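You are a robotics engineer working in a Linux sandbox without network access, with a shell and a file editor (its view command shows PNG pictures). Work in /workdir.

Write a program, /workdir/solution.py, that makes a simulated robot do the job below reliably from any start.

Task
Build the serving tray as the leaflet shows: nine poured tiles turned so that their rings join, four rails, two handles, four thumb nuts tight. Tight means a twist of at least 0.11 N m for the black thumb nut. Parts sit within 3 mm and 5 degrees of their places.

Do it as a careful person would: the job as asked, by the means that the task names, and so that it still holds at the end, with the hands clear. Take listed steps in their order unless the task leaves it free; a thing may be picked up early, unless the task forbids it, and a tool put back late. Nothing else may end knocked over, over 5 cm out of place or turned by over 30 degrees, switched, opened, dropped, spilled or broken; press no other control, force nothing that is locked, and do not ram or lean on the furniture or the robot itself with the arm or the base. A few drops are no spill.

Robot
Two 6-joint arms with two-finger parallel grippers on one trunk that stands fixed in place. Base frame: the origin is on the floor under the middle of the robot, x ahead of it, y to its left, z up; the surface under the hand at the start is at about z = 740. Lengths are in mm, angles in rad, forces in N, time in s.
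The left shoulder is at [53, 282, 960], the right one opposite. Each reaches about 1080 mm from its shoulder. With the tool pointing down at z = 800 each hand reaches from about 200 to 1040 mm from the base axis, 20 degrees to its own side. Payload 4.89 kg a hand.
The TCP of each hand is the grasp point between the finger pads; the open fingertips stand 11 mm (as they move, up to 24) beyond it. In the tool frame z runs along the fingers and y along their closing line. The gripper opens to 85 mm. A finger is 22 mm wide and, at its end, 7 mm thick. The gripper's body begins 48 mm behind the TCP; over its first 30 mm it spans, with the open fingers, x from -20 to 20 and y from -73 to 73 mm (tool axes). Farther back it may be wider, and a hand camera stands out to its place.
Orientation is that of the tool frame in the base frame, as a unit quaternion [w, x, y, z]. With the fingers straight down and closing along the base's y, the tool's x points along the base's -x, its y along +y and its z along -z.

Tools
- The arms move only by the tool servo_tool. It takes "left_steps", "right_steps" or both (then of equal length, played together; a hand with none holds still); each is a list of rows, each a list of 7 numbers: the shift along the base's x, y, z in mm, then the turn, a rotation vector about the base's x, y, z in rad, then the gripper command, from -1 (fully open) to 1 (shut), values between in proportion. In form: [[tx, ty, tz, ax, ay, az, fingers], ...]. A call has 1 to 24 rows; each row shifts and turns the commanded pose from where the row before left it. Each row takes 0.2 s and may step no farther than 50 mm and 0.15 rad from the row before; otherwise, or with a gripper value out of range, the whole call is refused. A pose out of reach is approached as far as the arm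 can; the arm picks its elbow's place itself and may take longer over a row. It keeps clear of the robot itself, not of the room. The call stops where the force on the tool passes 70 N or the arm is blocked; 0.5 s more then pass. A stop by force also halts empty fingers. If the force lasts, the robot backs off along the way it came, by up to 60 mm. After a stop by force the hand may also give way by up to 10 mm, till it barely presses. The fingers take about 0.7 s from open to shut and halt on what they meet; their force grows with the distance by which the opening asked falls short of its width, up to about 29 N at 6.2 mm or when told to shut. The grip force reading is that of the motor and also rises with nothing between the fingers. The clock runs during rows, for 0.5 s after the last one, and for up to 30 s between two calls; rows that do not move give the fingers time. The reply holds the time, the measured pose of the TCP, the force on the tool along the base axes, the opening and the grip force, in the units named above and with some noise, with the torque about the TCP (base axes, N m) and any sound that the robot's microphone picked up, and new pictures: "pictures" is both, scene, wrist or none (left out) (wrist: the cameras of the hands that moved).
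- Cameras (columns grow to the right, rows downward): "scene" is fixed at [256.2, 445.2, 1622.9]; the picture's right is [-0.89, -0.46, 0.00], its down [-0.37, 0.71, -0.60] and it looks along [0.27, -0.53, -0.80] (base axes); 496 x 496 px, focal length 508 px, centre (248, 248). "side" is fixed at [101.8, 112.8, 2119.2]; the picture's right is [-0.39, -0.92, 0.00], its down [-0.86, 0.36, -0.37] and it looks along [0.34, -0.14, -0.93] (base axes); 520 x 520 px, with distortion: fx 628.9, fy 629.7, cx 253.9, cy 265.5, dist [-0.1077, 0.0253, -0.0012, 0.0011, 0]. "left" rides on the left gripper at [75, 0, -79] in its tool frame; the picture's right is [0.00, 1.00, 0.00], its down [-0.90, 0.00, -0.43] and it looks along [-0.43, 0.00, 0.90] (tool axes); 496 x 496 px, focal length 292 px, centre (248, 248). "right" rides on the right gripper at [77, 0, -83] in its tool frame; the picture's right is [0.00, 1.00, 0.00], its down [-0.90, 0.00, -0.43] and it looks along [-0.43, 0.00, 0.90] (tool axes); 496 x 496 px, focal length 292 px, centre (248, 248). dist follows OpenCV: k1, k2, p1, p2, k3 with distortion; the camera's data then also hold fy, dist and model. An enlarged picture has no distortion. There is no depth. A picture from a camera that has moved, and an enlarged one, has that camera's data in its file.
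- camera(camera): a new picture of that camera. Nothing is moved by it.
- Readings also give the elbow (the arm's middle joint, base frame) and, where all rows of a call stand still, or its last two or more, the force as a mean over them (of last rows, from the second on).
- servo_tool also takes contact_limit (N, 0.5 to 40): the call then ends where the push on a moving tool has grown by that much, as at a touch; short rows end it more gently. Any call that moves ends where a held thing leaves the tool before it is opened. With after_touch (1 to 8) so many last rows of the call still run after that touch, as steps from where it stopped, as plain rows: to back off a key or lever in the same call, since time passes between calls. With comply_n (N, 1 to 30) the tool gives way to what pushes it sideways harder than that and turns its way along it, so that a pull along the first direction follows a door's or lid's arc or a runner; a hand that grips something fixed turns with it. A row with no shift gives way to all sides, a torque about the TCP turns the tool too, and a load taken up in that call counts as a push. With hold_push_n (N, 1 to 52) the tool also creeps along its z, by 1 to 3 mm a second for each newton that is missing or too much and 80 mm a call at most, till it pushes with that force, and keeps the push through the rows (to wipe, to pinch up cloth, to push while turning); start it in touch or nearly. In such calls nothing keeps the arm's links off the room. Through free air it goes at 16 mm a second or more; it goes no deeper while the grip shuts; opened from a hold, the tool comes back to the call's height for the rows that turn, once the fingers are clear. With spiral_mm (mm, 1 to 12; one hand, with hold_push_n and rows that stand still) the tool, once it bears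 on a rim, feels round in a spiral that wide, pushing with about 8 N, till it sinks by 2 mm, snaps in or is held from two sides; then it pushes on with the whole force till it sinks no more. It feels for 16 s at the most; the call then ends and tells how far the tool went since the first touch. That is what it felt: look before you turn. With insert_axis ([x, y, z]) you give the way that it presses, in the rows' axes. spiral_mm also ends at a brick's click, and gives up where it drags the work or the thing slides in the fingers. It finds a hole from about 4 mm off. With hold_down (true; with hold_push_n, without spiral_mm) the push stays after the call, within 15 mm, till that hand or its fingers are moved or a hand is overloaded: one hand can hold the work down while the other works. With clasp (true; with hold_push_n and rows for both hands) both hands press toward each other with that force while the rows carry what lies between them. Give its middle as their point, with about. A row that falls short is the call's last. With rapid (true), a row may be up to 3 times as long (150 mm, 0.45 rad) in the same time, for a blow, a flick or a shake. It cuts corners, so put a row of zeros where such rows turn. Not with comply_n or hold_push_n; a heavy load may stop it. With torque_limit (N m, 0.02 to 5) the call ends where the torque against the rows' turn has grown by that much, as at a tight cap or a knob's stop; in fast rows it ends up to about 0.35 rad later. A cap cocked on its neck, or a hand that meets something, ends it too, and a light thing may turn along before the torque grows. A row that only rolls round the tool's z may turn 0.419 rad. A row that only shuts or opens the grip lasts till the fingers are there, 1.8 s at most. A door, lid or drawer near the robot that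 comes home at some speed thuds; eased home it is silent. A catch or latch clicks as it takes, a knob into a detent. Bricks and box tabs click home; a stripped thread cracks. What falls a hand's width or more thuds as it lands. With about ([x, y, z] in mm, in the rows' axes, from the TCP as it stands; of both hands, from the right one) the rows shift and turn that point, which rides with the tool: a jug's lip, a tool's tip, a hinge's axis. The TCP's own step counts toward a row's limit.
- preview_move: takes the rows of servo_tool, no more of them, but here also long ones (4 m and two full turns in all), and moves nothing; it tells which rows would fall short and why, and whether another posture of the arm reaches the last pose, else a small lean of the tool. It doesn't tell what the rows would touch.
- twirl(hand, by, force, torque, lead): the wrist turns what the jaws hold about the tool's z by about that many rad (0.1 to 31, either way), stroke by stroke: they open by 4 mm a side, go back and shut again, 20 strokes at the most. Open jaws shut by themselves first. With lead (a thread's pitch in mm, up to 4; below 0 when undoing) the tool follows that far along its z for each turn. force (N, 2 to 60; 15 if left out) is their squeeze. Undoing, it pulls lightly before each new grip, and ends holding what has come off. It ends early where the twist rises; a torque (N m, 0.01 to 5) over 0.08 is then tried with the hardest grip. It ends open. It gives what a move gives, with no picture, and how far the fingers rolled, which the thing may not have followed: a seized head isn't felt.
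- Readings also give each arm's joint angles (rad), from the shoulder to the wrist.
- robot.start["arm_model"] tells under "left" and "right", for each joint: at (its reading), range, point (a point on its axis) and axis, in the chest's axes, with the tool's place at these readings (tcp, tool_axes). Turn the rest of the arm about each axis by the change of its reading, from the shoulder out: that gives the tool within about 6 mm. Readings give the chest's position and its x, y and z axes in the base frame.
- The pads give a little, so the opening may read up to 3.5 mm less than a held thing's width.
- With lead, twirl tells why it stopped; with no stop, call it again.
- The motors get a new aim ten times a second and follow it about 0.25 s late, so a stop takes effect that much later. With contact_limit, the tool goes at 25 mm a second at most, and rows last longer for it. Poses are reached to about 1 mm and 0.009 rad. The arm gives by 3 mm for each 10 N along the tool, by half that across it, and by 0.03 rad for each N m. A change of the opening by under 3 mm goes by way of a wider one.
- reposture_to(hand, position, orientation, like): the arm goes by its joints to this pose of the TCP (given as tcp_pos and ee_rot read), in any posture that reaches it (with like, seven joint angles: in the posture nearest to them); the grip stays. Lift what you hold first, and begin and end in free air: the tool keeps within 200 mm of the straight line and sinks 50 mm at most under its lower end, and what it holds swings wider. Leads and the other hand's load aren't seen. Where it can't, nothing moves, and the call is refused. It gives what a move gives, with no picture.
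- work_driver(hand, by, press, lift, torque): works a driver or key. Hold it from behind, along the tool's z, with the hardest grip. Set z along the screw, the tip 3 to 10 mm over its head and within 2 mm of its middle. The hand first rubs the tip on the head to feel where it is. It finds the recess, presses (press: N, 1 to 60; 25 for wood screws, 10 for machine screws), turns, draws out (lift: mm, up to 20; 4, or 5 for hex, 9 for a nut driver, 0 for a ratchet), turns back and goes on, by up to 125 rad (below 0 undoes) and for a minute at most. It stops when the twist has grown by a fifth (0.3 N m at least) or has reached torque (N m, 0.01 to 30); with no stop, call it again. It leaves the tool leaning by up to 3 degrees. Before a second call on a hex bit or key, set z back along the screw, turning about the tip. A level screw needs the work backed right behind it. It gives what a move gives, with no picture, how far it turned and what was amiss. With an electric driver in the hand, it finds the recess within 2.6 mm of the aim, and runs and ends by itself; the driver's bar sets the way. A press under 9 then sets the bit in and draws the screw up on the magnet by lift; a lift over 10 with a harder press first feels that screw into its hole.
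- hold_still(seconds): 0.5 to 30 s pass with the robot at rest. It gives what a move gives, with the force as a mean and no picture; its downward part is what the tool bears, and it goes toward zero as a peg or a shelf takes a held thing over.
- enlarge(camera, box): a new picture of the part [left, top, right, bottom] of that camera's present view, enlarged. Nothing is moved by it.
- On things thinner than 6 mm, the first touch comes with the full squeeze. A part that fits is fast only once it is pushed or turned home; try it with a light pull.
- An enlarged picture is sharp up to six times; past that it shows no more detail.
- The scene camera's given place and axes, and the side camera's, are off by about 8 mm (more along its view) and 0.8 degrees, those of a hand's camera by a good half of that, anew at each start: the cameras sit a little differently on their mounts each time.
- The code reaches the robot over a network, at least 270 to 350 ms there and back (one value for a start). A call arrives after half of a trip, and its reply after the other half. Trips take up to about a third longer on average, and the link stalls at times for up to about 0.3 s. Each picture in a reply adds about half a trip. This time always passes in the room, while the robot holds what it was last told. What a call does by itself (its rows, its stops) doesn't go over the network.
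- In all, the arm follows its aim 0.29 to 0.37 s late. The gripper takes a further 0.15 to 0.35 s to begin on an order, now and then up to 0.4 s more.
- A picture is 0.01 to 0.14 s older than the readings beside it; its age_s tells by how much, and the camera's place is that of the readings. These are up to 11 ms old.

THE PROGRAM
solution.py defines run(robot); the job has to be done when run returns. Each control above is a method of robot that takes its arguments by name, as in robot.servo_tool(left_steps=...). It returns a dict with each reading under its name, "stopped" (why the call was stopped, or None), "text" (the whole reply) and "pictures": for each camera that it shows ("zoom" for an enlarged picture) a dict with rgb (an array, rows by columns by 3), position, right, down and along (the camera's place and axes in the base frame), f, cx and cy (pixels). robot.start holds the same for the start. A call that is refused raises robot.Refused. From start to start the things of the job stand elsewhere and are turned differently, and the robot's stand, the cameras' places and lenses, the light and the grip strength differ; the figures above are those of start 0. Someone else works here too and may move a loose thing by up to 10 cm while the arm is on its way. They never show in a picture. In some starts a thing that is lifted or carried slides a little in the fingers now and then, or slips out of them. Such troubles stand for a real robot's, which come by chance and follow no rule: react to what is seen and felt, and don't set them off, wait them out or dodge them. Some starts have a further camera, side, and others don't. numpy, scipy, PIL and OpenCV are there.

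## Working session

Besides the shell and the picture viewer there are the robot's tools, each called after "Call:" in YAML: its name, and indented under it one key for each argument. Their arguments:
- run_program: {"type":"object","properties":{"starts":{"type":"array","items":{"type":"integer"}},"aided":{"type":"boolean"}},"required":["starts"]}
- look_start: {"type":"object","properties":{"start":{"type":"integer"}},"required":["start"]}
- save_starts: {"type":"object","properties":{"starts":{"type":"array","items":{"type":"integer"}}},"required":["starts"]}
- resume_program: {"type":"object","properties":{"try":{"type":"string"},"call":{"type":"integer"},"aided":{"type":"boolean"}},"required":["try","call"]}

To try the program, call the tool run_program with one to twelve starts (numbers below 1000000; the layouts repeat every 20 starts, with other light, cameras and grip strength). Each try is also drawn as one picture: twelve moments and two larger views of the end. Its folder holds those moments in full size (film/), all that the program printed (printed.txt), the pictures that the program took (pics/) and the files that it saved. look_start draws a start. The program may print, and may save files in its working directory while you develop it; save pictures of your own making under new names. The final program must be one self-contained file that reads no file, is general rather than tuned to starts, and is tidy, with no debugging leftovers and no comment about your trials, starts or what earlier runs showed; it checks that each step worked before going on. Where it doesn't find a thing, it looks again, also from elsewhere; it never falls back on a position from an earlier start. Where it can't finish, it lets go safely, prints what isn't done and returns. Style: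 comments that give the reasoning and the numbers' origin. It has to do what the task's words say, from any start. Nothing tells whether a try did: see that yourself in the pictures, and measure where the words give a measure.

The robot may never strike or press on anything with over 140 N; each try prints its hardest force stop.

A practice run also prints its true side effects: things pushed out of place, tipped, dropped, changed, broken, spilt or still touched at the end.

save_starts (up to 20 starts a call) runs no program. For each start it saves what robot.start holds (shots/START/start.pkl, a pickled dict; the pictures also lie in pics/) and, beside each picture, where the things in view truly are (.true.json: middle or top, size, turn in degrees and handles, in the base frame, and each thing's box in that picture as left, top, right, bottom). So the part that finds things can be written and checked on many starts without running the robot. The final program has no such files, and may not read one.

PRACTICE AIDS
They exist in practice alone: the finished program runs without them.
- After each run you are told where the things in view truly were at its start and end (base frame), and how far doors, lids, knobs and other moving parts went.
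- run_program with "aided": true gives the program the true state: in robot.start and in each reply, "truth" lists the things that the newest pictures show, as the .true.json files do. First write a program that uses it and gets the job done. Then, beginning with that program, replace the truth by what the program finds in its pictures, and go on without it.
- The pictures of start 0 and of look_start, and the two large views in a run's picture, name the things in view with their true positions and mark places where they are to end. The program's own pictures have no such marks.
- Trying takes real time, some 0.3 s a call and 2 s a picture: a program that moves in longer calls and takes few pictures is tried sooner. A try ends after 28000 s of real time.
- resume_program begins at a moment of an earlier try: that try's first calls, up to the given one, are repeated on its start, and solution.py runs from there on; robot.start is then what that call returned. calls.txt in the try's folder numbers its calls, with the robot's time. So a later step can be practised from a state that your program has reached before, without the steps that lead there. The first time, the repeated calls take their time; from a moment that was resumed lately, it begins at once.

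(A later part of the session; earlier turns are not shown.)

```bash
cd /workdir && cat src/c_table.py src/d_job.py
```

```text
# ---------------------------------------------------------------- what stands in the way

class Table:
    """A map of the table: where it is bare, the leaflets and the wall behind, and other people's things."""

    STEP = 3.0
    CLUTTER = 60.0
    WALL = 195.0
    LEAN = np.radians(30)
    BOARD_TOP = 270.0

    def __init__(self, z):
        self.z = z
        self.points = plane_points(pose([660, 0, z]), 510, 690, self.STEP)
        self.x, self.y = self.points[:, 0, 0], self.points[0, :, 1]
        self.seen, self.grey, self.bare, self.paper, self.ours = np.zeros((5, *self.points.shape[:2]), bool)
        self.foot, self.boards = None, np.zeros(len(self.y), bool)
        self.clutter = np.full(self.seen.shape, 999.0, np.float32)

    def add(self, view):
        tones = view.sample(self.points, cv2.GaussianBlur(view.tones, (0, 0), 1.2))
        # Against the table, paper is about 0.15 bluer than red; the table itself varies by 0.05.
        cool = tones[..., 1] - tones[..., 0]
        grey = (np.abs(cool) < 0.075) & (np.abs(tones[..., 0]) < 0.06)
        grey |= (view.sample(self.points).max(-1) > 250) & (np.abs(cool) < 0.14)
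        self.seen |= np.isfinite(cool)
        self.grey |= grey
        # Black things have the table's hue too. Of the shadows, only that of a leaflet is as dark.
        self.bare |= grey & (tones[..., 2] > -0.4)
        self.paper |= (cool > 0.09) & (cool < 0.3) & (tones[..., 2] > -0.3)

    def find_foot(self):
        """Finds the line on which the leaflets stand: behind it much more of the table's width is paper."""
        self.right, self.left = self.y[(self.grey.sum(0) * self.STEP > 150).nonzero()[0][[0, -1]]]
        width = (self.paper & ~self.grey)[:, self.y < self.left].sum(1) * self.STEP
        rise = np.convolve(width, np.r_[np.ones(4), -np.ones(4)] / 4, "same")
        # The wall behind gives a second such rise.
        first = np.argmax(rise > max(120, 0.4 * rise.max()))
        if first:
            self.foot = self.x[first + np.argmax(rise[first:first + 5])] - self.STEP
        return self.foot is not None

    def claim(self, *parts):
        """Takes what shows at these parts' places to be the job's own, and works out the obstacles anew."""
        for part in parts:
            self.ours |= part.kind.covers(apply(inverse(part.T), self.points), 10)
        self.front = self.x[(self.bare.sum(1) * self.STEP > 300).nonzero()[0].min()]
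        back = (self.x > self.foot + 15) & (self.x < self.foot + 160)
        boards = (self.seen & ~self.grey & ~self.ours)[back].sum(0) > self.grey[back].sum(0)
        boards = cv2.morphologyEx(np.uint8(boards & (self.y < self.left)), cv2.MORPH_OPEN, np.ones((9, 1)))
        # Grey print passes for table, which leaves gaps; two leaflets stand much more than 120 mm apart.
        self.boards = cv2.morphologyEx(boards, cv2.MORPH_CLOSE, np.ones((41, 1))).ravel() > 0
        taken = self.seen & ~self.bare & ~self.ours & (self.y < self.left - 10)
        taken &= ((self.x > self.front + 10) & (self.x < self.foot - 10))[:, None]
        taken = cv2.morphologyEx(np.uint8(taken), cv2.MORPH_OPEN, np.ones((5, 5)))
        taken[:, self.y > self.left + 70] = 1
        self.clutter = cv2.distanceTransform(1 - taken, cv2.DIST_L2, 5) * self.STEP - self.STEP

    def cell(self, points):
        return [(points[..., 0] - self.x[0]) / self.STEP, (points[..., 1] - self.y[0]) / self.STEP]

    def beside_boards(self, y):
        return np.abs(np.subtract.outer(y, self.y[self.boards])).min(-1, initial=999) - self.STEP

    def gap_to_tall(self, points):
        """Least distance from the points to the leaflets, taken as solid wedges, and to the wall."""
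        depth, height = points[:, 0] - self.foot, points[:, 2] - self.z
        to_board = np.maximum.reduce([height * np.sin(self.LEAN) - depth * np.cos(self.LEAN),
                                      height - self.BOARD_TOP, self.beside_boards(points[:, 1])])
        return min(to_board.min(), self.WALL - depth.max())

    def beside_clutter(self, points):
        return map_coordinates(self.clutter, self.cell(points), order=1, mode="nearest")

    def gap_to_clutter(self, points):
        return np.maximum(self.beside_clutter(points), points[:, 2] - self.z - self.CLUTTER).min()

    def holds(self, points):
        """Whether a part could lie there, so that it is not a printed one or a thing on the next table."""
        x, y = points[..., 0], points[..., 1]
        on_board = (x > self.foot) & (np.interp(y, self.y, self.boards) > 0)
        return (self.front < x) & (x < self.foot + self.WALL) & (self.right < y) & (y < self.left) & ~on_board

    def is_free(self, points, margin):
        """Whether the points lie on table that was seen, that far from its edges and from other people's things."""
        x, y = points[:, 0], points[:, 1]
        return (self.front + margin < x.min() and x.max() < self.foot - margin and y.max() < self.left - margin
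                and map_coordinates(self.seen, self.cell(points), order=0).all()
                and self.gap_to_clutter(points) > margin)


# ---------------------------------------------------------------- the workplace

AROUND = [pose(yaw=i * QUARTER) for i in range(4)]

# The leaflet's steps: each part and its place, seen from the middle of the base's upper face.
STEPS = ([(MIDDLE, pose())]
         + [(EDGE, R @ pose([PITCH, 0, 0])) for R in AROUND]
         + [(CORNER, R @ pose([PITCH, PITCH, 0])) for R in AROUND]
         + [(LOW_RAIL, pose([s * STUD, 0, 0], QUARTER)) for s in (1, -1)]
         + [(HIGH_RAIL, pose([0, s * STUD, 0])) for s in (-1, 1)]
         + [(HANDLE, pose([0, s * STUD, 18])) for s in (-1, 1)]
         + [(NUT, R @ pose([STUD, STUD, 21])) for R in AROUND])


def spread(kind, along, across, height, roll, pitch, yaw):
    """How far a part may be off; the turns are given as the way (mm) that its edges go."""
    return np.array([along, across, height, roll / kind.half[1], pitch / kind.half[0], yaw / kind.half[0]])


def alike(kind):
    return RAILS if kind in RAILS else (kind,)


def box_gaps(points, T, half, height):
    """How far each point is beside, and how far above, a box that stands on T."""
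    local = apply(inverse(T), points)
    return np.linalg.norm(np.maximum(np.abs(local[:, :2]) - half, 0), axis=1), local[:, 2] - height


class Workplace:
    """What is known of the table, the tray and the loose parts, and how the arms get about among them."""

    def __init__(self, robot):
        self.robot = robot
        self.arms = (Arm(robot, "left"), Arm(robot, "right"))
        self.base = self.table = self.active = None
        self.tray, self.loose, self.todo = Tray(), [], list(STEPS)

    # ---- moving about

    def park(self, arm):
        arm.set_opening(85)
        self.travel(arm, pose([420, arm.side * 470, 960], axes=DOWN))

    def use(self, arm):
        """Only one arm is over the work at a time."""
        if self.active not in (None, arm):
            self.park(self.active)
        self.active = arm

    def known(self, *but):
        """All the parts whose poses are known."""
        placed = [Part(kind, self.base @ slot) for kind, slot in self.tray.done]
        return [part for part in (Part(self.tray, self.base), *placed, *self.loose) if part not in but]

    def obstacles(self, *but):
        """Boxes (pose, half sizes, height) for the loose parts and for the tray as far as it is built."""
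        boxes = [(self.base @ R @ pose([STUD, STUD, 0]), (3, 3), STUD_TIP) for R in AROUND]
        for part in self.known(*but):
            boxes.append((part.T, part.kind.half, part.kind.height))
            boxes += [(part.T, (50, 5), HANDLE.tall)] * (part.kind is HANDLE)
        return boxes

    def route(self, arm, goal, level):
        """Up to the level and across, round the front of the leaflets if they are in the way."""
        ends = [at_height(T, max(T[2, 3], level)) for T in (arm.aim, goal)]
        # A pose given twice makes the arm pause there; it would cut the corner otherwise.
        if self.table is None or self.table.foot is None:
            return [ends[0], *ends]
        points = hand_points(round(max(arm.width, 42.5 * (1 - arm.fingers))))
        if arm.load:
            points = np.r_[points, corners(arm.held, *arm.load.kind.half)]
        gaps = [self.table.gap_to_tall(apply(between(*ends, t), points)) for t in np.linspace(0, 1, 25)]
        if min(gaps) > min(15, gaps[0] - 1, gaps[-1] - 1):
            return [ends[0], *ends]
        return [ends[0], ends[0], *[pose([min(0, self.table.foot - 120 - T[0, 3]), 0, 0]) @ T for T in ends], ends[1]]

    def travel(self, arm, goal):
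        """Moves the empty hand, with its fingertips some 100 mm above the table. A viewpoint need not be exact."""
        arm.go(*self.route(arm, goal, (740 if self.table is None else self.table.z) + 120), goal, within=100)

    def is_safe(self, arm, T):
        return arm.reaches(T) and self.table.gap_to_tall(apply(T, hand_points(85))) > 15

    def face(self, point, distance, pitch=0.15, roll=0.0):
        """Brings a hand camera to face the point, leaning back from the leaflets as needed. Returns its arm or None."""
        for arm in sorted(self.arms, key=lambda a: a is not self.active):
            for less in (0, 0.15, 0.3, 0.45, 0.6):
                T = arm.facing(point, distance, pitch=pitch - less, roll=roll)
                if self.is_safe(arm, T):
                    self.use(arm)
                    self.travel(arm, T)
                    return arm
        return None

    # ---- getting to know the place

    def find_base(self, arm, near):
        """Coarse pose of the base. A find counts only in the middle of the picture, where all of it shows."""
        for shift in ((0, 0), (70, 0), (-90, 0), (0, 150), (0, -150)):
            frame = pose([*shift, 0]) @ near
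            for _ in range(3):
                self.travel(arm, arm.facing(frame[:3, 3], 380, pitch=0.1, row=-0.35))
                found = find_parts(arm.look_around(), frame, 300, [self.tray], 0.3)
                if not found:
                    break
                way, frame = np.linalg.norm((found[0].T - frame)[:2, 3]), found[0].T
                if way < 25 and found[0].score > 0.45:
                    return frame
        raise Trouble("the base is not to be found")

    def calibrate(self, arm):
        """Finds how the camera really sits on the hand, from nine views of the base's ribs, far and near."""
        self.use(arm)
        base = pose([640, 30, 740 + BOARD]) if self.base is None else self.base
        for attempt in range(3):
            if attempt or self.base is None:
                base = self.find_base(arm, base)
            views = []
            for yaw, pitch, roll, distance, column in (
                    (0, 0, 0, 260, -0.42), (-60, 25, 0, 230, 0), (0, 5, 20, 240, 0),
                    (0, 0, 0, 260, 0.42), (60, -15, 0, 250, 0), (30, 25, -15, 220, 0)):
                angles = np.radians([yaw * arm.side, pitch, roll * arm.side])
                self.travel(arm, arm.facing(base[:3, 3], distance, *angles, column=column * arm.side))
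                views.append(arm.look(corners(base, 88, 88)))
                if len(views) == 1:
                    base = fit_ribs(views, base, (18, 8, 4), height=True)[0]
            base, mount, good = fit_ribs(views, base, (16, 8, 4), height=True, mount=arm.mount)
            if good < 8:
                continue
            for yaw in (1.2, 0, -1.2):
                arm.go(pose(base[:3, 3] + 65 * UP, yaw * arm.side, DOWN) @ pose([-25, 0, 0]))
                views.append(arm.look_around())
            base, mount, good = fit_ribs(views, base, (4, 4), height=True, mount=mount)
            if good >= 6:
                self.base, arm.mount = base, mount
                return
        raise Trouble(f"the {arm.name} camera could not be calibrated")

    def sweep(self, arm, shift=0.0):
        """Yields views of this arm's half of the table from 390 mm above it, front to back, and their middles."""
        x, y = 310 + shift, self.base[1, 3] + (255 if arm.side > 0 else -215) - shift
        while x < 950:
            self.use(arm)
            arm.set_opening(85)
            self.travel(arm, arm.over(np.array([x, y, self.table.z]), 390))
            yield arm.look_around(), pose([x + 80, y, self.table.z])
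            last = 999 if self.table.foot is None else self.table.foot - 25
            if x > last - 20:
                return
            x = min(x + 118, last)

    def prepare(self):
        """Calibrates both hand cameras, maps the table and takes stock of the parts."""
        self.park(self.arms[1])
        found = []
        for arm in self.arms:
            self.calibrate(arm)
            self.table = self.table or Table(self.base[2, 3] - BOARD)
            for i, (view, frame) in enumerate(self.sweep(arm)):
                if i == 0:
                    front = plane_points(pose([-150, 0, -BOARD]) @ self.base, 100, 200, 4)
                    shift = np.nanmedian(view.sample(front, view.tones), axis=(0, 1))
                    arm.table_tone, view.tones = arm.table_tone + shift, view.tones - shift
                self.table.add(view)
                found += find_parts(view, frame, 350, least=0.62)
                if frame[0, 3] > 700:
                    self.table.find_foot()
        if self.table.foot is None:
            raise Trouble("the leaflet, which the arms must keep clear of, is not to be found")
        self.take_stock(found)

    def take_stock(self, found):
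        found = [p for p in without_doubles(found) if not self.tray.covers(apply(inverse(self.base), p.T[:3, 3]))]
        self.table.claim(Part(self.tray, self.base))
        for part in found:
            if self.table.holds(part.T[:3, 3]) and self.lacks(part.kind):
                self.loose.append(part)
        self.table.claim(*self.loose)

    def lacks(self, kind):
        return sum(k in alike(kind) for k, _ in self.todo) > sum(p.kind in alike(kind) for p in self.loose)

    # ---- keeping track

    def look_at_base(self, tray):
        """Measures where the base is now, given what is on it: it slides easily. Returns the picture."""
        for _ in range(3):
            arm = self.face(self.base[:3, 3], 240)
            if arm is None:
                break
            view = arm.look(corners(self.base, 112, 112, 10))
            score, base = climb([view], tray, self.base, first=4.0, last=1.0)
            if score > 0.4 and np.linalg.norm((base - self.base)[:2, 3]) < 15:
                if len(tray.cells) < 9:
                    base, _, good = fit_ribs([view], base, (5, 4), tray.cells)
                    if good >= 3:
                        self.base = base
                        return view
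                if tray.cells:
                    base, good = fit_rim([view], base, tray.rim(), spread(tray, 1, 1, 0.01, 0.01, 0.01, 1), 2.0)
                    if good > 0.5:
                        self.base = base
                        return view
            self.base = self.find_base(arm, self.base)
        raise Trouble("the base cannot be measured")

    def look_at_studs(self, arm, slot, places):
        """Corrects the base's pose by the studs at these places along the slot, each seen from straight above."""
        pairs = []
        for place in places:
            tip = at_height(self.base @ slot @ pose([place, 0, 0]), self.base[2, 3] + STUD_TIP)
            poses = [arm.over(tip[:3, 3], 160, yaw) for yaw in (0, 0.8, -0.8, 1.6, -1.6, 2.4, -2.4)]
            self.travel(arm, next((T for T in poses if self.is_safe(arm, T)), poses[0]))
            seen, good = fit_rim([arm.look(corners(tip, 12, 12))], tip, STUD_RIM, np.r_[1, 1, [1e-4] * 4], 2.0)
            if good < 0.5:
                raise Trouble("a stud does not show where it should")
            pairs.append((tip[:3, 3], seen[:3, 3]))
        expected, seen = np.swapaxes(pairs, 0, 1)
        spin = np.subtract(*(np.arctan2(*(p[-1] - p[0])[1::-1]) for p in (seen, expected)))
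        self.base = pose(seen.mean(0), spin) @ pose(-expected.mean(0)) @ self.base

    def examine(self, part):
        """Measures a part that may lie anyhow, from three sides. Returns whether it is there."""
        kind, views = part.kind, []
        frame = pose(part.grip_line()[:3, 3], np.arctan2(part.T[1, 0], part.T[0, 0]))
        for pitch, roll in ((0.15, -0.3), (0.15, 0.3), (-0.25, 0.0)):
            arm = self.face(frame[:3, 3], 270 if kind.long else 200, pitch, roll)
            views += [arm.look_around(corners(frame, *(kind.half + 30)))] if arm else []
        if not views:
            return False
        if kind.cell:
            score, part.T = climb(views, kind, part.T, range(6), 6.0)
            there = score > 0.4
        else:
            signs = [evidence(view, kind, self.known(part)) for view in views]
            part.T = fit_body(views, signs, kind, part.T)
            pro, contra, spill = np.mean([shares(view, image, kind, part.T) for view, image in zip(views, signs)], 0)
            there = pro > max(0.1, 1.5 * contra, 1.5 * spill) and contra < 0.25
            if part.T[2, 2] < 0 and kind is not HANDLE:
                part.flip()
            if kind is NUT:
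                part.T = part.T @ pose(yaw=np.arctan2(-part.T[2, 0], part.T[2, 1]))
        # An outline tells little about the tilt of a nut, or of a rail seen against wood: they are also tried upright.
        starts = [part.T] * bool(kind.cell or tilt_of(part.T) < 0.5)
        starts += [part.grip_line() @ pose(-UP * kind.height / 2)] * (kind in RAILS)
        starts += [pose(part.grip_line()[:3, 3] - UP * kind.height / 2)] * (kind is NUT)
        if there and starts:
            fits = [(*fit_rim(views, T, sort.rim(), spread(kind, 2, 2, 2, 1.5, 2, 2), 4.0), sort)
                    for sort in alike(kind) for T in starts]
            T, good, sort = max(fits, key=lambda fit: fit[1])
            if good > (0.75 if kind in RAILS else 0.6):
                part.T, part.kind = T, sort
            there = good > 0.6 or not kind.cell
        # Nothing lies inside the tray or the table: such a find is an edge of something else.
        inside = plane_points(part.T @ pose(kind.tall / 2 * UP), *([0.8, 0.4] * kind.half), 4).reshape(-1, 3)
        gaps = [box_gaps(inside, *box) for box in self.obstacles(*self.loose)]
        sunk = inside[:, 2].min() < self.table.z or any(((b == 0) & (a < 0)).mean() > 0.2 for b, a in gaps)
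        self.rest_on_table(part)
        return there and not sunk and inside[:, 2].mean() < self.table.z + 80 and self.table.holds(inside.mean(0))

    def rest_on_table(self, part):
        """If the part lies on the table but for the error of measuring, makes that exact."""
        kind, T = part.kind, part.T
        roll = roll_of(T)
        side = np.sign(roll) * TOPPLED if kind is HANDLE and abs(roll) > 1 else roll - wrap(roll, QUARTER)
        flat = pose(T[:3, 3], np.arctan2(T[1, 0], T[0, 0])) @ rolled(side)
        flat = raised(flat, self.table.z - kind.lowest(flat))
        if np.abs(corners(T, *kind.half) - corners(flat, *kind.half))[:, 2].max() < 3.5:
            part.T = flat

    def is_on_table(self, part):
        return abs(part.kind.lowest(part.T) - self.table.z) + abs(part.T[2, 0]) < 1e-6

    def is_stray(self, part):
        """Whether the part lies on something, or has fallen over."""
        return not self.is_on_table(part) or tilt_of(part.T) > 1e-3

    def views_round(self, point):
        """Yields views of the table and their middles: first round the point, then all over."""
        for shift in (0, 90, -110):
            frame = pose([min(point[0] + shift, self.table.foot), point[1], self.table.z])
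            arm = self.face(frame[:3, 3], 350)
            if arm:
                yield arm.look_around(), frame
        for arm in sorted(self.arms, key=lambda a: -a.side * point[1]):
            yield from self.sweep(arm, 55)

    def suspects(self, view, frame, kind):
        """Yields what may be missing parts in the view: clear finds of any kind, then less clear ones of this kind."""
        for part in find_parts(view, frame, 300):
            if self.lacks(part.kind) and (
                    part.kind.cell or shares(view, evidence(view, part.kind, self.known()), part.kind, part.T)[0] > 0.3):
                yield part
        if kind.cell:
            yield from find_parts(view, frame, 300, [kind], 0.4)
            return

        def allowed(points):
            return self.table.holds(points) & (kind.long | (self.table.beside_clutter(points) > 10))

        yield from find_patches(view, evidence(view, kind, self.known()), kind, frame, 300, allowed)[:3]
        # A rail that has dropped onto its studs hardly shows against the base.
        yield from (Part(sort, self.base @ slot) for sort, slot in self.todo if sort is kind and kind in RAILS)

    def search(self, kind, point):
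        """Looks for a part that has been moved or has fallen, beginning round the point."""
        false = []
        for view, frame in self.views_round(point):
            self.loose = [p for p in self.loose if not is_gone(view, p)]
            for part in self.suspects(view, frame, kind):
                if self.table.holds(part.T[:3, 3]) and not any(part.is_same(other) for other in self.known() + false):
                    false.append(Part(part.kind, part.T))
                    if self.examine(part) and not any(part.is_same(other) for other in self.known()):
                        self.loose.append(part)
                        self.table.claim(*[part] * (not self.is_stray(part)))
                    if not self.lacks(kind):
                        return
        raise Trouble(f"no {kind.name} is to be found")
```

```bash
cd /workdir && sed -n 1,290p src/e_job.py
```

```text
# ---------------------------------------------------------------- the job

def tool_over(height, angle, lean, opening):
    """The tool's pose in a part's axes, with the fingertips' lowest corner at that height over its middle."""
    # Leaning about the closing line dips one corner of the 22 mm wide fingertips. It is kept 3 mm off the middle.
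    return (pose([0, 0, height + 3 * np.sin(abs(lean))], angle, turn([0, lean, 0]))
            @ pose([-8 * np.sign(lean), 0, tip_length(opening)], axes=DOWN))


class Grasp:
    """A way to take a part: the tool's pose in the part's axes, and the opening with which it comes down."""

    def __init__(self, kind, angle, tips, play, lean):
        self.T = tool_over(tips, angle, lean, kind.width)
        self.angle, self.tips = angle, tips
        self.opening = kind.width + 2 * play + 4 * (kind is HANDLE)


class Job(Workplace):

    def __init__(self, robot):
        super().__init__(robot)
        self.setbacks, self.chance = 0, np.random.default_rng(0)

    # ---- planning

    def luck(self):
        """After setbacks some chance comes into the costs, so that the same try is not made over and over."""
        return self.chance.uniform(0, 2 * self.setbacks)

    def room(self, T, opening, but=None):
        """Room (mm) round the hand at that pose. Room below counts fourfold: the way down is felt."""
        points = apply(T, hand_points(opening))
        gaps = [box_gaps(points, *box) for box in self.obstacles(but)]
        return min(self.table.gap_to_tall(points) - 9, self.table.gap_to_clutter(points),
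                   *(np.maximum(beside, 4 * above - 3).min() for beside, above in gaps))

    def grasps(self, arm, part, leans=(0.0,)):
        """The best feasible grasp, with its cost, for each heading from which the part can be taken."""
        kind = part.kind
        count = 12 if kind is NUT else 2 if kind.long else 4
        for angle in np.arange(count) * 2 * np.pi / count:
            options = []
            for tips, play, lean in itertools.product(kind.tips, (6, 3), leans):
                grasp = Grasp(kind, angle, tips, play, lean)
                T = part.T @ grasp.T
                if arm.reaches(T) and arm.reaches(raised(T, 60)):
                    room = self.room(T, grasp.opening, part)
                    if room > 0.5 and apply(T, hand_points(kind.width))[:, 2].min() > self.table.z + 1.5:
                        cost = 12 / min(room, play, 6) + (tips - kind.tips[0]) / 2 + 15 / min(room + 3, 15)
                        cost += sum(1 + 6 * np.cos(angle - g.angle) ** 2 + 3 * (tips == g.tips) for g in part.tried)
                        options.append((cost + abs(yaw_of(T)) + 10 * abs(lean) + self.luck(), grasp))
            if options:
                yield min(options, key=lambda option: option[0])

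    def can_put(self, arm, T, opening):
        return (arm.reaches(T) and arm.reaches(raised(T, 50))
                and self.table.gap_to_tall(apply(T, hand_points(opening))) > 8)

    def under_fingers(self, T):
        """The height of what the fingertips come down on, for the tool at T in the base's axes."""
        cells = [tuple(np.round(apply(T, [0, side * PITCH, 0])[:2] / PITCH).astype(int)) for side in (-1, 1)]
        return EDGE.height if any(cell in self.tray.cells for cell in cells) else RIB

    def places(self, kind):
        """The open steps for that kind of part, each with all the poses in which the part may sit there."""
        count = 12 if kind is NUT else kind.turns
        return [(step, step[1] @ pose(yaw=i * 2 * np.pi / count))
                for step in self.todo if step[0] is kind for i in range(count)]

    def ways_in(self, arm, kind, grasp):
        """The places that the arm can fill with that grasp: (cost, step, the part's pose there)."""
        for step, slot in self.places(kind):
            T = self.base @ slot @ grasp.T
            if self.can_put(arm, T, grasp.opening):
                # A stroke on a nut is half a turn: begun at 90 degrees, it keeps the camera off the leaflet.
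                cost = 3 * abs(yaw_of(T) - QUARTER) if kind is NUT else abs(yaw_of(T))
                yield cost + (self.under_fingers(slot @ grasp.T) / 2 if kind.cell else 0), step, slot

    def plan(self, kind, parts):
        """The best (arm, part, grasp, step, slot) that takes one of the parts to a place, or None."""
        plans = []
        for arm, part in itertools.product(self.arms, parts):
            for cost, grasp in self.grasps(arm, part):
                cost += (arm is not self.active) + 20 * (part.kind is not kind)
                for more, step, slot in self.ways_in(arm, kind, grasp):
                    way = np.linalg.norm((self.base @ slot - part.T)[:2, 3]) / 300
                    plans.append((cost + more + way, arm, part, grasp, step, slot))
        return min(plans, key=lambda plan: plan[0])[1:] if plans else None

    def spots(self, arm, part, tool):
        """Free places on the table, nearest first, for the part with the tool at that pose in the place's axes."""
        kind, boxes = part.kind, self.obstacles(part)
        places = plane_points(pose([*part.T[:2, 3], self.table.z]), 600, 600, 30).reshape(-1, 3)
        outline = plane_points(np.eye(4), *kind.half, 10).reshape(-1, 3)
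        # A hand that lies far over needs room to draw back, too.
        margin = 3 + 30 * abs(tool[2, 1])
        for place in places[np.argsort(np.linalg.norm(places - part.T[:3, 3], axis=1))]:
            if self.table.is_free(place[None], 30):
                for spin in (0, 1, -1, 2, -2, 3, -3, 4):
                    T = pose(place, np.arctan2(part.T[1, 0], part.T[0, 0]) + spin * np.pi / 4)
                    points = apply(T, outline)
                    if (self.table.is_free(points, 30) and self.can_put(arm, T @ tool, kind.width + 12)
                            and all(box_gaps(points, *box)[0].min() > 19 + margin for box in boxes)
                            and self.room(T @ tool, kind.width + 12, part) > margin):
                        yield T

    def make_way(self, kind, wanted):
        """Moves a wanted part to where it can be taken to its place, or else moves a neighbour that hems it in."""
        def distance(part):
            points = plane_points(part.T, *part.kind.half, 5).reshape(-1, 3)
            return min(box_gaps(points, p.T, p.kind.half, 0)[0].min() for p in wanted)

        for part in wanted + sorted((p for p in self.loose if p not in wanted and distance(p) < 20), key=distance):
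            options = [(cost, arm, grasp) for arm in self.arms
                       for cost, grasp in self.grasps(arm, part, (0, 0.25, -0.25, 0.5, -0.5))]
            for _, arm, grasp in sorted(options, key=lambda option: option[0]):
                self.loose.remove(part)
                spot = next((T for T in itertools.islice(self.spots(arm, part, grasp.T), 0, 600, 7)
                             if part not in wanted or self.plan(kind, [Part(kind, T)])), None)
                self.loose.append(part)
                if spot is not None:
                    self.use(arm)
                    self.pick(arm, part, grasp, alike(part.kind))
                    return self.put_down(arm, spot)
        self.drag(wanted[self.chance.integers(len(wanted))])

    # ---- taking, carrying and putting down

    def close_on(self, arm, tool, kind, short=2.5):
        """Goes down along the fingers to that pose, gently, and shuts them unless they stay too far short of it."""
        if not arm.move(tool, step=5, contact_limit=4) and (inverse(tool) @ arm.T)[2, 3] < -short:
            raise Trouble(f"the fingers met something beside the {kind.name}")
        arm.grip(0)

    def pick(self, arm, part, grasp, sorts):
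        """Takes the part, after a close look from just above it, if it is of one of these sorts."""
        kind = part.kind
        part.tried.append(grasp)
        arm.set_opening(grasp.opening)
        clear = max(kind.tall - grasp.tips, 0) + 6
        self.travel(arm, raised(part.T @ grasp.T, max(clear + 10, 38 - grasp.tips)))
        view = arm.look(corners(part.T, *(kind.half + 12), kind.height))
        flat = spread(kind, 2.5, 2.5, 0.01, 0.01, 0.01, 1.7)
        fits = [(*fit_rim([view], part.T @ pose([shift, 0, 0]), sort.rim(), flat, 6.0), sort)
                for sort in alike(kind) for shift in ((0, -8, 8) if kind.long else (0,))]
        T, good, sort = max(fits, key=lambda fit: fit[1])
        # Two thirds of a long part's rim are its sides, which fit however far it has slid along them.
        if (good < (0.8 if kind.long else 0.6) or (kind.cell and not is_turned_so(view, kind, T))
                or (kind is NUT and shares(view, evidence(view, kind, []), kind, T)[0] < 0.5)):
            self.loose.remove(part)
            raise Lost(part, f"the {kind.name} is not where it was")
        part.kind, part.T, part.sure = sort, T, True
        self.rest_on_table(part)
        if sort not in sorts:
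            raise Trouble(f"on a close look the {kind.name} is the other sort")
        tool = T @ grasp.T
        arm.go(tool @ pose([0, 0, -clear]), rest=2)
        if grasp.opening < kind.width + 10 or self.room(tool, grasp.opening, part) < 2.5:
            arm.settle(tool @ pose([0, 0, -clear]), corners(np.eye(4), 11, kind.width / 2), 0.6)
        self.close_on(arm, tool, kind, 2.5 + kind.tips[-1] - grasp.tips)
        if abs(arm.width - kind.width) > 3:
            raise Trouble(f"the fingers did not shut on the {kind.name} squarely")
        self.loose.remove(part)
        # The fingers centre the part and square it up; only along them it stays where it was.
        x, _, z = apply(inverse(arm.T), T[:3, 3])
        arm.load, arm.held = part, pose([x, 0, z], axes=inverse(grasp.T)[:3, :3])

    def carry(self, arm, goal):
        """Carries the load gently to that pose of the tool, 15 mm above whatever lies along its way."""
        kind = arm.load.kind
        body = [plane_points(arm.held @ pose(z * UP), *kind.half, 10).reshape(-1, 3) for z in (0, kind.tall)]
        points = np.concatenate([hand_points(kind.width), *body])
        path = self.route(arm, goal, self.table.z + 60)
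        swept = np.concatenate([apply(at_height(between(a, b, t), self.table.z), points)
                                for a, b in zip(path, path[1:]) for t in np.linspace(0, 1, 40)])
        swept = swept[swept[:, 2] < self.table.z + 80]
        floor = self.table.z + np.where(self.table.beside_clutter(swept) < 15, Table.CLUTTER, 20)
        for T, half, height in self.obstacles():
            near = box_gaps(swept, T, half, height)[0] < 15
            floor[near] = np.maximum(floor[near], corners(T, *half, height)[:, 2].max())
        level = self.table.z + (floor + 15 - swept[:, 2]).max()
        arm.go(*[at_height(T, max(T[2, 3], level)) for T in path], goal, step=25)

    def check_grip(self, arm):
        if arm.is_empty():
            raise Trouble(f"the {arm.load.kind.name} is no longer in the fingers")

    def check_hold(self, arm):
        """Measures how the load sits in the fingers. It counts as having slid only if that fits clearly better."""
        self.check_grip(arm)
        kind, T = arm.load.kind, arm.T @ arm.held
        view = arm.look(corners(T, *(kind.half + 10), kind.height))
        pivot = arm.T @ pose([0, 0, tip_length(kind.width) - 4])
        roll = 0.3 if kind is HANDLE else 0.03
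        stayed = fit_rim([view], T, kind.rim(), spread(kind, 0.6, 0.4, 0.4, roll, 0.3, 0.1), 2.0, pivot)
        slid = fit_rim([view], T, kind.rim(), spread(kind, 3, 0.4, 2.5, roll, 3, 0.1), 7.0, pivot)
        T, good = slid if slid[1] > stayed[1] + 0.1 else stayed
        if good < 0.5:
            raise Trouble(f"the {kind.name} sits askew in the fingers")
        arm.held = inverse(arm.T) @ T

    def let_go(self, arm):
        arm.grip(min(arm.width + 8, 85))
        arm.load = None

    def put_down(self, arm, spot=None):
        """Puts the load on a free place. If it is held askew, the hand rolls it upright as far as it can."""
        part, kind = arm.load, arm.load.kind
        roll = np.arctan2(-arm.held[2, 1], -arm.held[2, 2]) * (abs(arm.held[1, 0]) < 0.1)
        # The hand's body meets the table when it lies over by more than 70 degrees with a handle, 57 with the
        # rest. That tips them past their balance. A part held deep in the fingers would stay on the lower one.
        shallow = apply(arm.held, UP * kind.height / 2)[2] > tip_length(arm.width) + 1
        most = 1.22 if kind is HANDLE else 1.0 * shallow
        resting = rolled(roll - np.clip(roll, -most, most) * (abs(roll) > 0.6 or kind.long), kind.tall / 2)
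        resting = raised(resting, -kind.lowest(resting))
        tool = resting @ inverse(arm.held)
        for spot in [spot] if spot is not None else itertools.islice(self.spots(arm, part, tool), 0, 60, 20):
            goal = spot @ tool
            self.carry(arm, pose(goal[:3, 3] + 45 * UP, yaw_of(goal), DOWN) if abs(tool[2, 1]) > 0.3 else raised(goal, 18))
            arm.go(raised(goal, 45 if abs(tool[2, 1]) > 0.3 else 18), step=25)
            arm.move(raised(goal, -3), step=4, contact_limit=3)
            self.check_grip(arm)
            if arm.T[2, 3] < goal[2, 3] + 12:
                break
        else:
            raise Trouble(f"there is no room to put the {kind.name} down")
        if abs(roll) < 0.1:
            self.let_go(arm)
            part.T = spot
            self.loose.append(part)
            return
        # The hand rises as it opens, so that its lower finger stays off the table, and draws back level.
        arm.set_opening(arm.width + 6)
        arm.load = None
        arm.go(raised(arm.aim, 3 * abs(tool[2, 1])), rest=4)
        back = pose(-30 * goal[:3, 2] * [1, 1, 0]) @ arm.aim
        arm.go(back, step=5, rest=0)
        arm.go(raised(back, 70), pose(back[:3, 3] + 90 * UP, yaw_of(back), DOWN))
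        raise Lost(Part(kind, spot), f"the {kind.name} has been laid down anew")

    # ---- parts that lie badly

    def set_right(self, part):
        """Takes a part that has fallen over or lies on something by its middle line, and lays it on the table."""
        if part.kind in RAILS and sum(p.kind is part.kind for p in self.loose) > len(self.places(part.kind)) / 2:
            part.flip()
        kind, line, roll = part.kind, part.grip_line(), roll_of(part.T)
        width = 10 if kind is HANDLE else 20 if kind.long else kind.height
        # The pads lie against flat faces; the handle's round bar is taken from straight above.
        lean = 0 if kind is HANDLE else np.clip(wrap(roll, QUARTER), -0.35, 0.35)
        depths = (4,) if kind is HANDLE else (-6,) if kind is NUT else (-3,) if self.is_on_table(part) else (3, -1)
        options = []
        for arm, along, depth, play, angle in itertools.product(
                self.arms, np.array([0, 1, -1, 2, -2]) * (11 if kind is HANDLE else 25 * kind.long),
                depths, (8, 5), (0, np.pi)):
            T = line @ rolled(lean) @ pose([along, 0, 0]) @ tool_over(-depth, angle, 0, width)
            if arm.reaches(T) and self.table.gap_to_tall(apply(T, hand_points(width + 2 * play))) > 8:
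                cost = -min(self.room(T, width + 2 * play, part), 6) + abs(along) / 20 + abs(yaw_of(T)) - (depth + play) / 3
                options.append((cost + (arm is not self.active) + self.luck(), arm, T, width + 2 * play))
        if not options or (self.setbacks > 4 and self.chance.uniform() < 0.3):
            return self.drag(part)
        _, arm, tool, opening = min(options, key=lambda option: option[0])
        self.use(arm)
        arm.set_opening(opening)
        self.loose.remove(part)
        self.travel(arm, tool @ pose([0, 0, -30]))
        self.close_on(arm, tool, kind)
        if arm.is_empty():
            raise Lost(part, f"the fingers missed the {kind.name}")
        square = line @ rolled(roll if kind is HANDLE else roll - wrap(roll, QUARTER) + lean) @ rolled(-roll)
        arm.load, arm.held = part, inverse(arm.T) @ square @ inverse(line) @ part.T
        # The lower end is raised first: if it is over a stud, it binds as long as the part is tilted.
        level = pose(arm.T[:3, 3] + UP * (3 + 120 * abs(arm.T[2, 0])), yaw_of(arm.T), DOWN)
        if not arm.move(level, raised(level, 30), step=4, contact_limit=5) and not arm.is_empty():
            arm.move(tool, step=4, contact_limit=5)
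            self.let_go(arm)
            raise Lost(part, f"the {kind.name} is caught on something")
        self.check_grip(arm)
        self.put_down(arm)

    def slide(self, arm, tool, way):
        """Sets the shut fingertips down on a part, and moves it that way under a light push."""
        self.use(arm)
        arm.set_opening(0)
        self.travel(arm, raised(tool, 12))
        if not arm.move(raised(tool, -5), step=2, contact_limit=3):
            arm.move(pose(way) @ arm.aim, step=np.clip(np.linalg.norm(way) / 20, 1, 6), hold_push_n=4)
```

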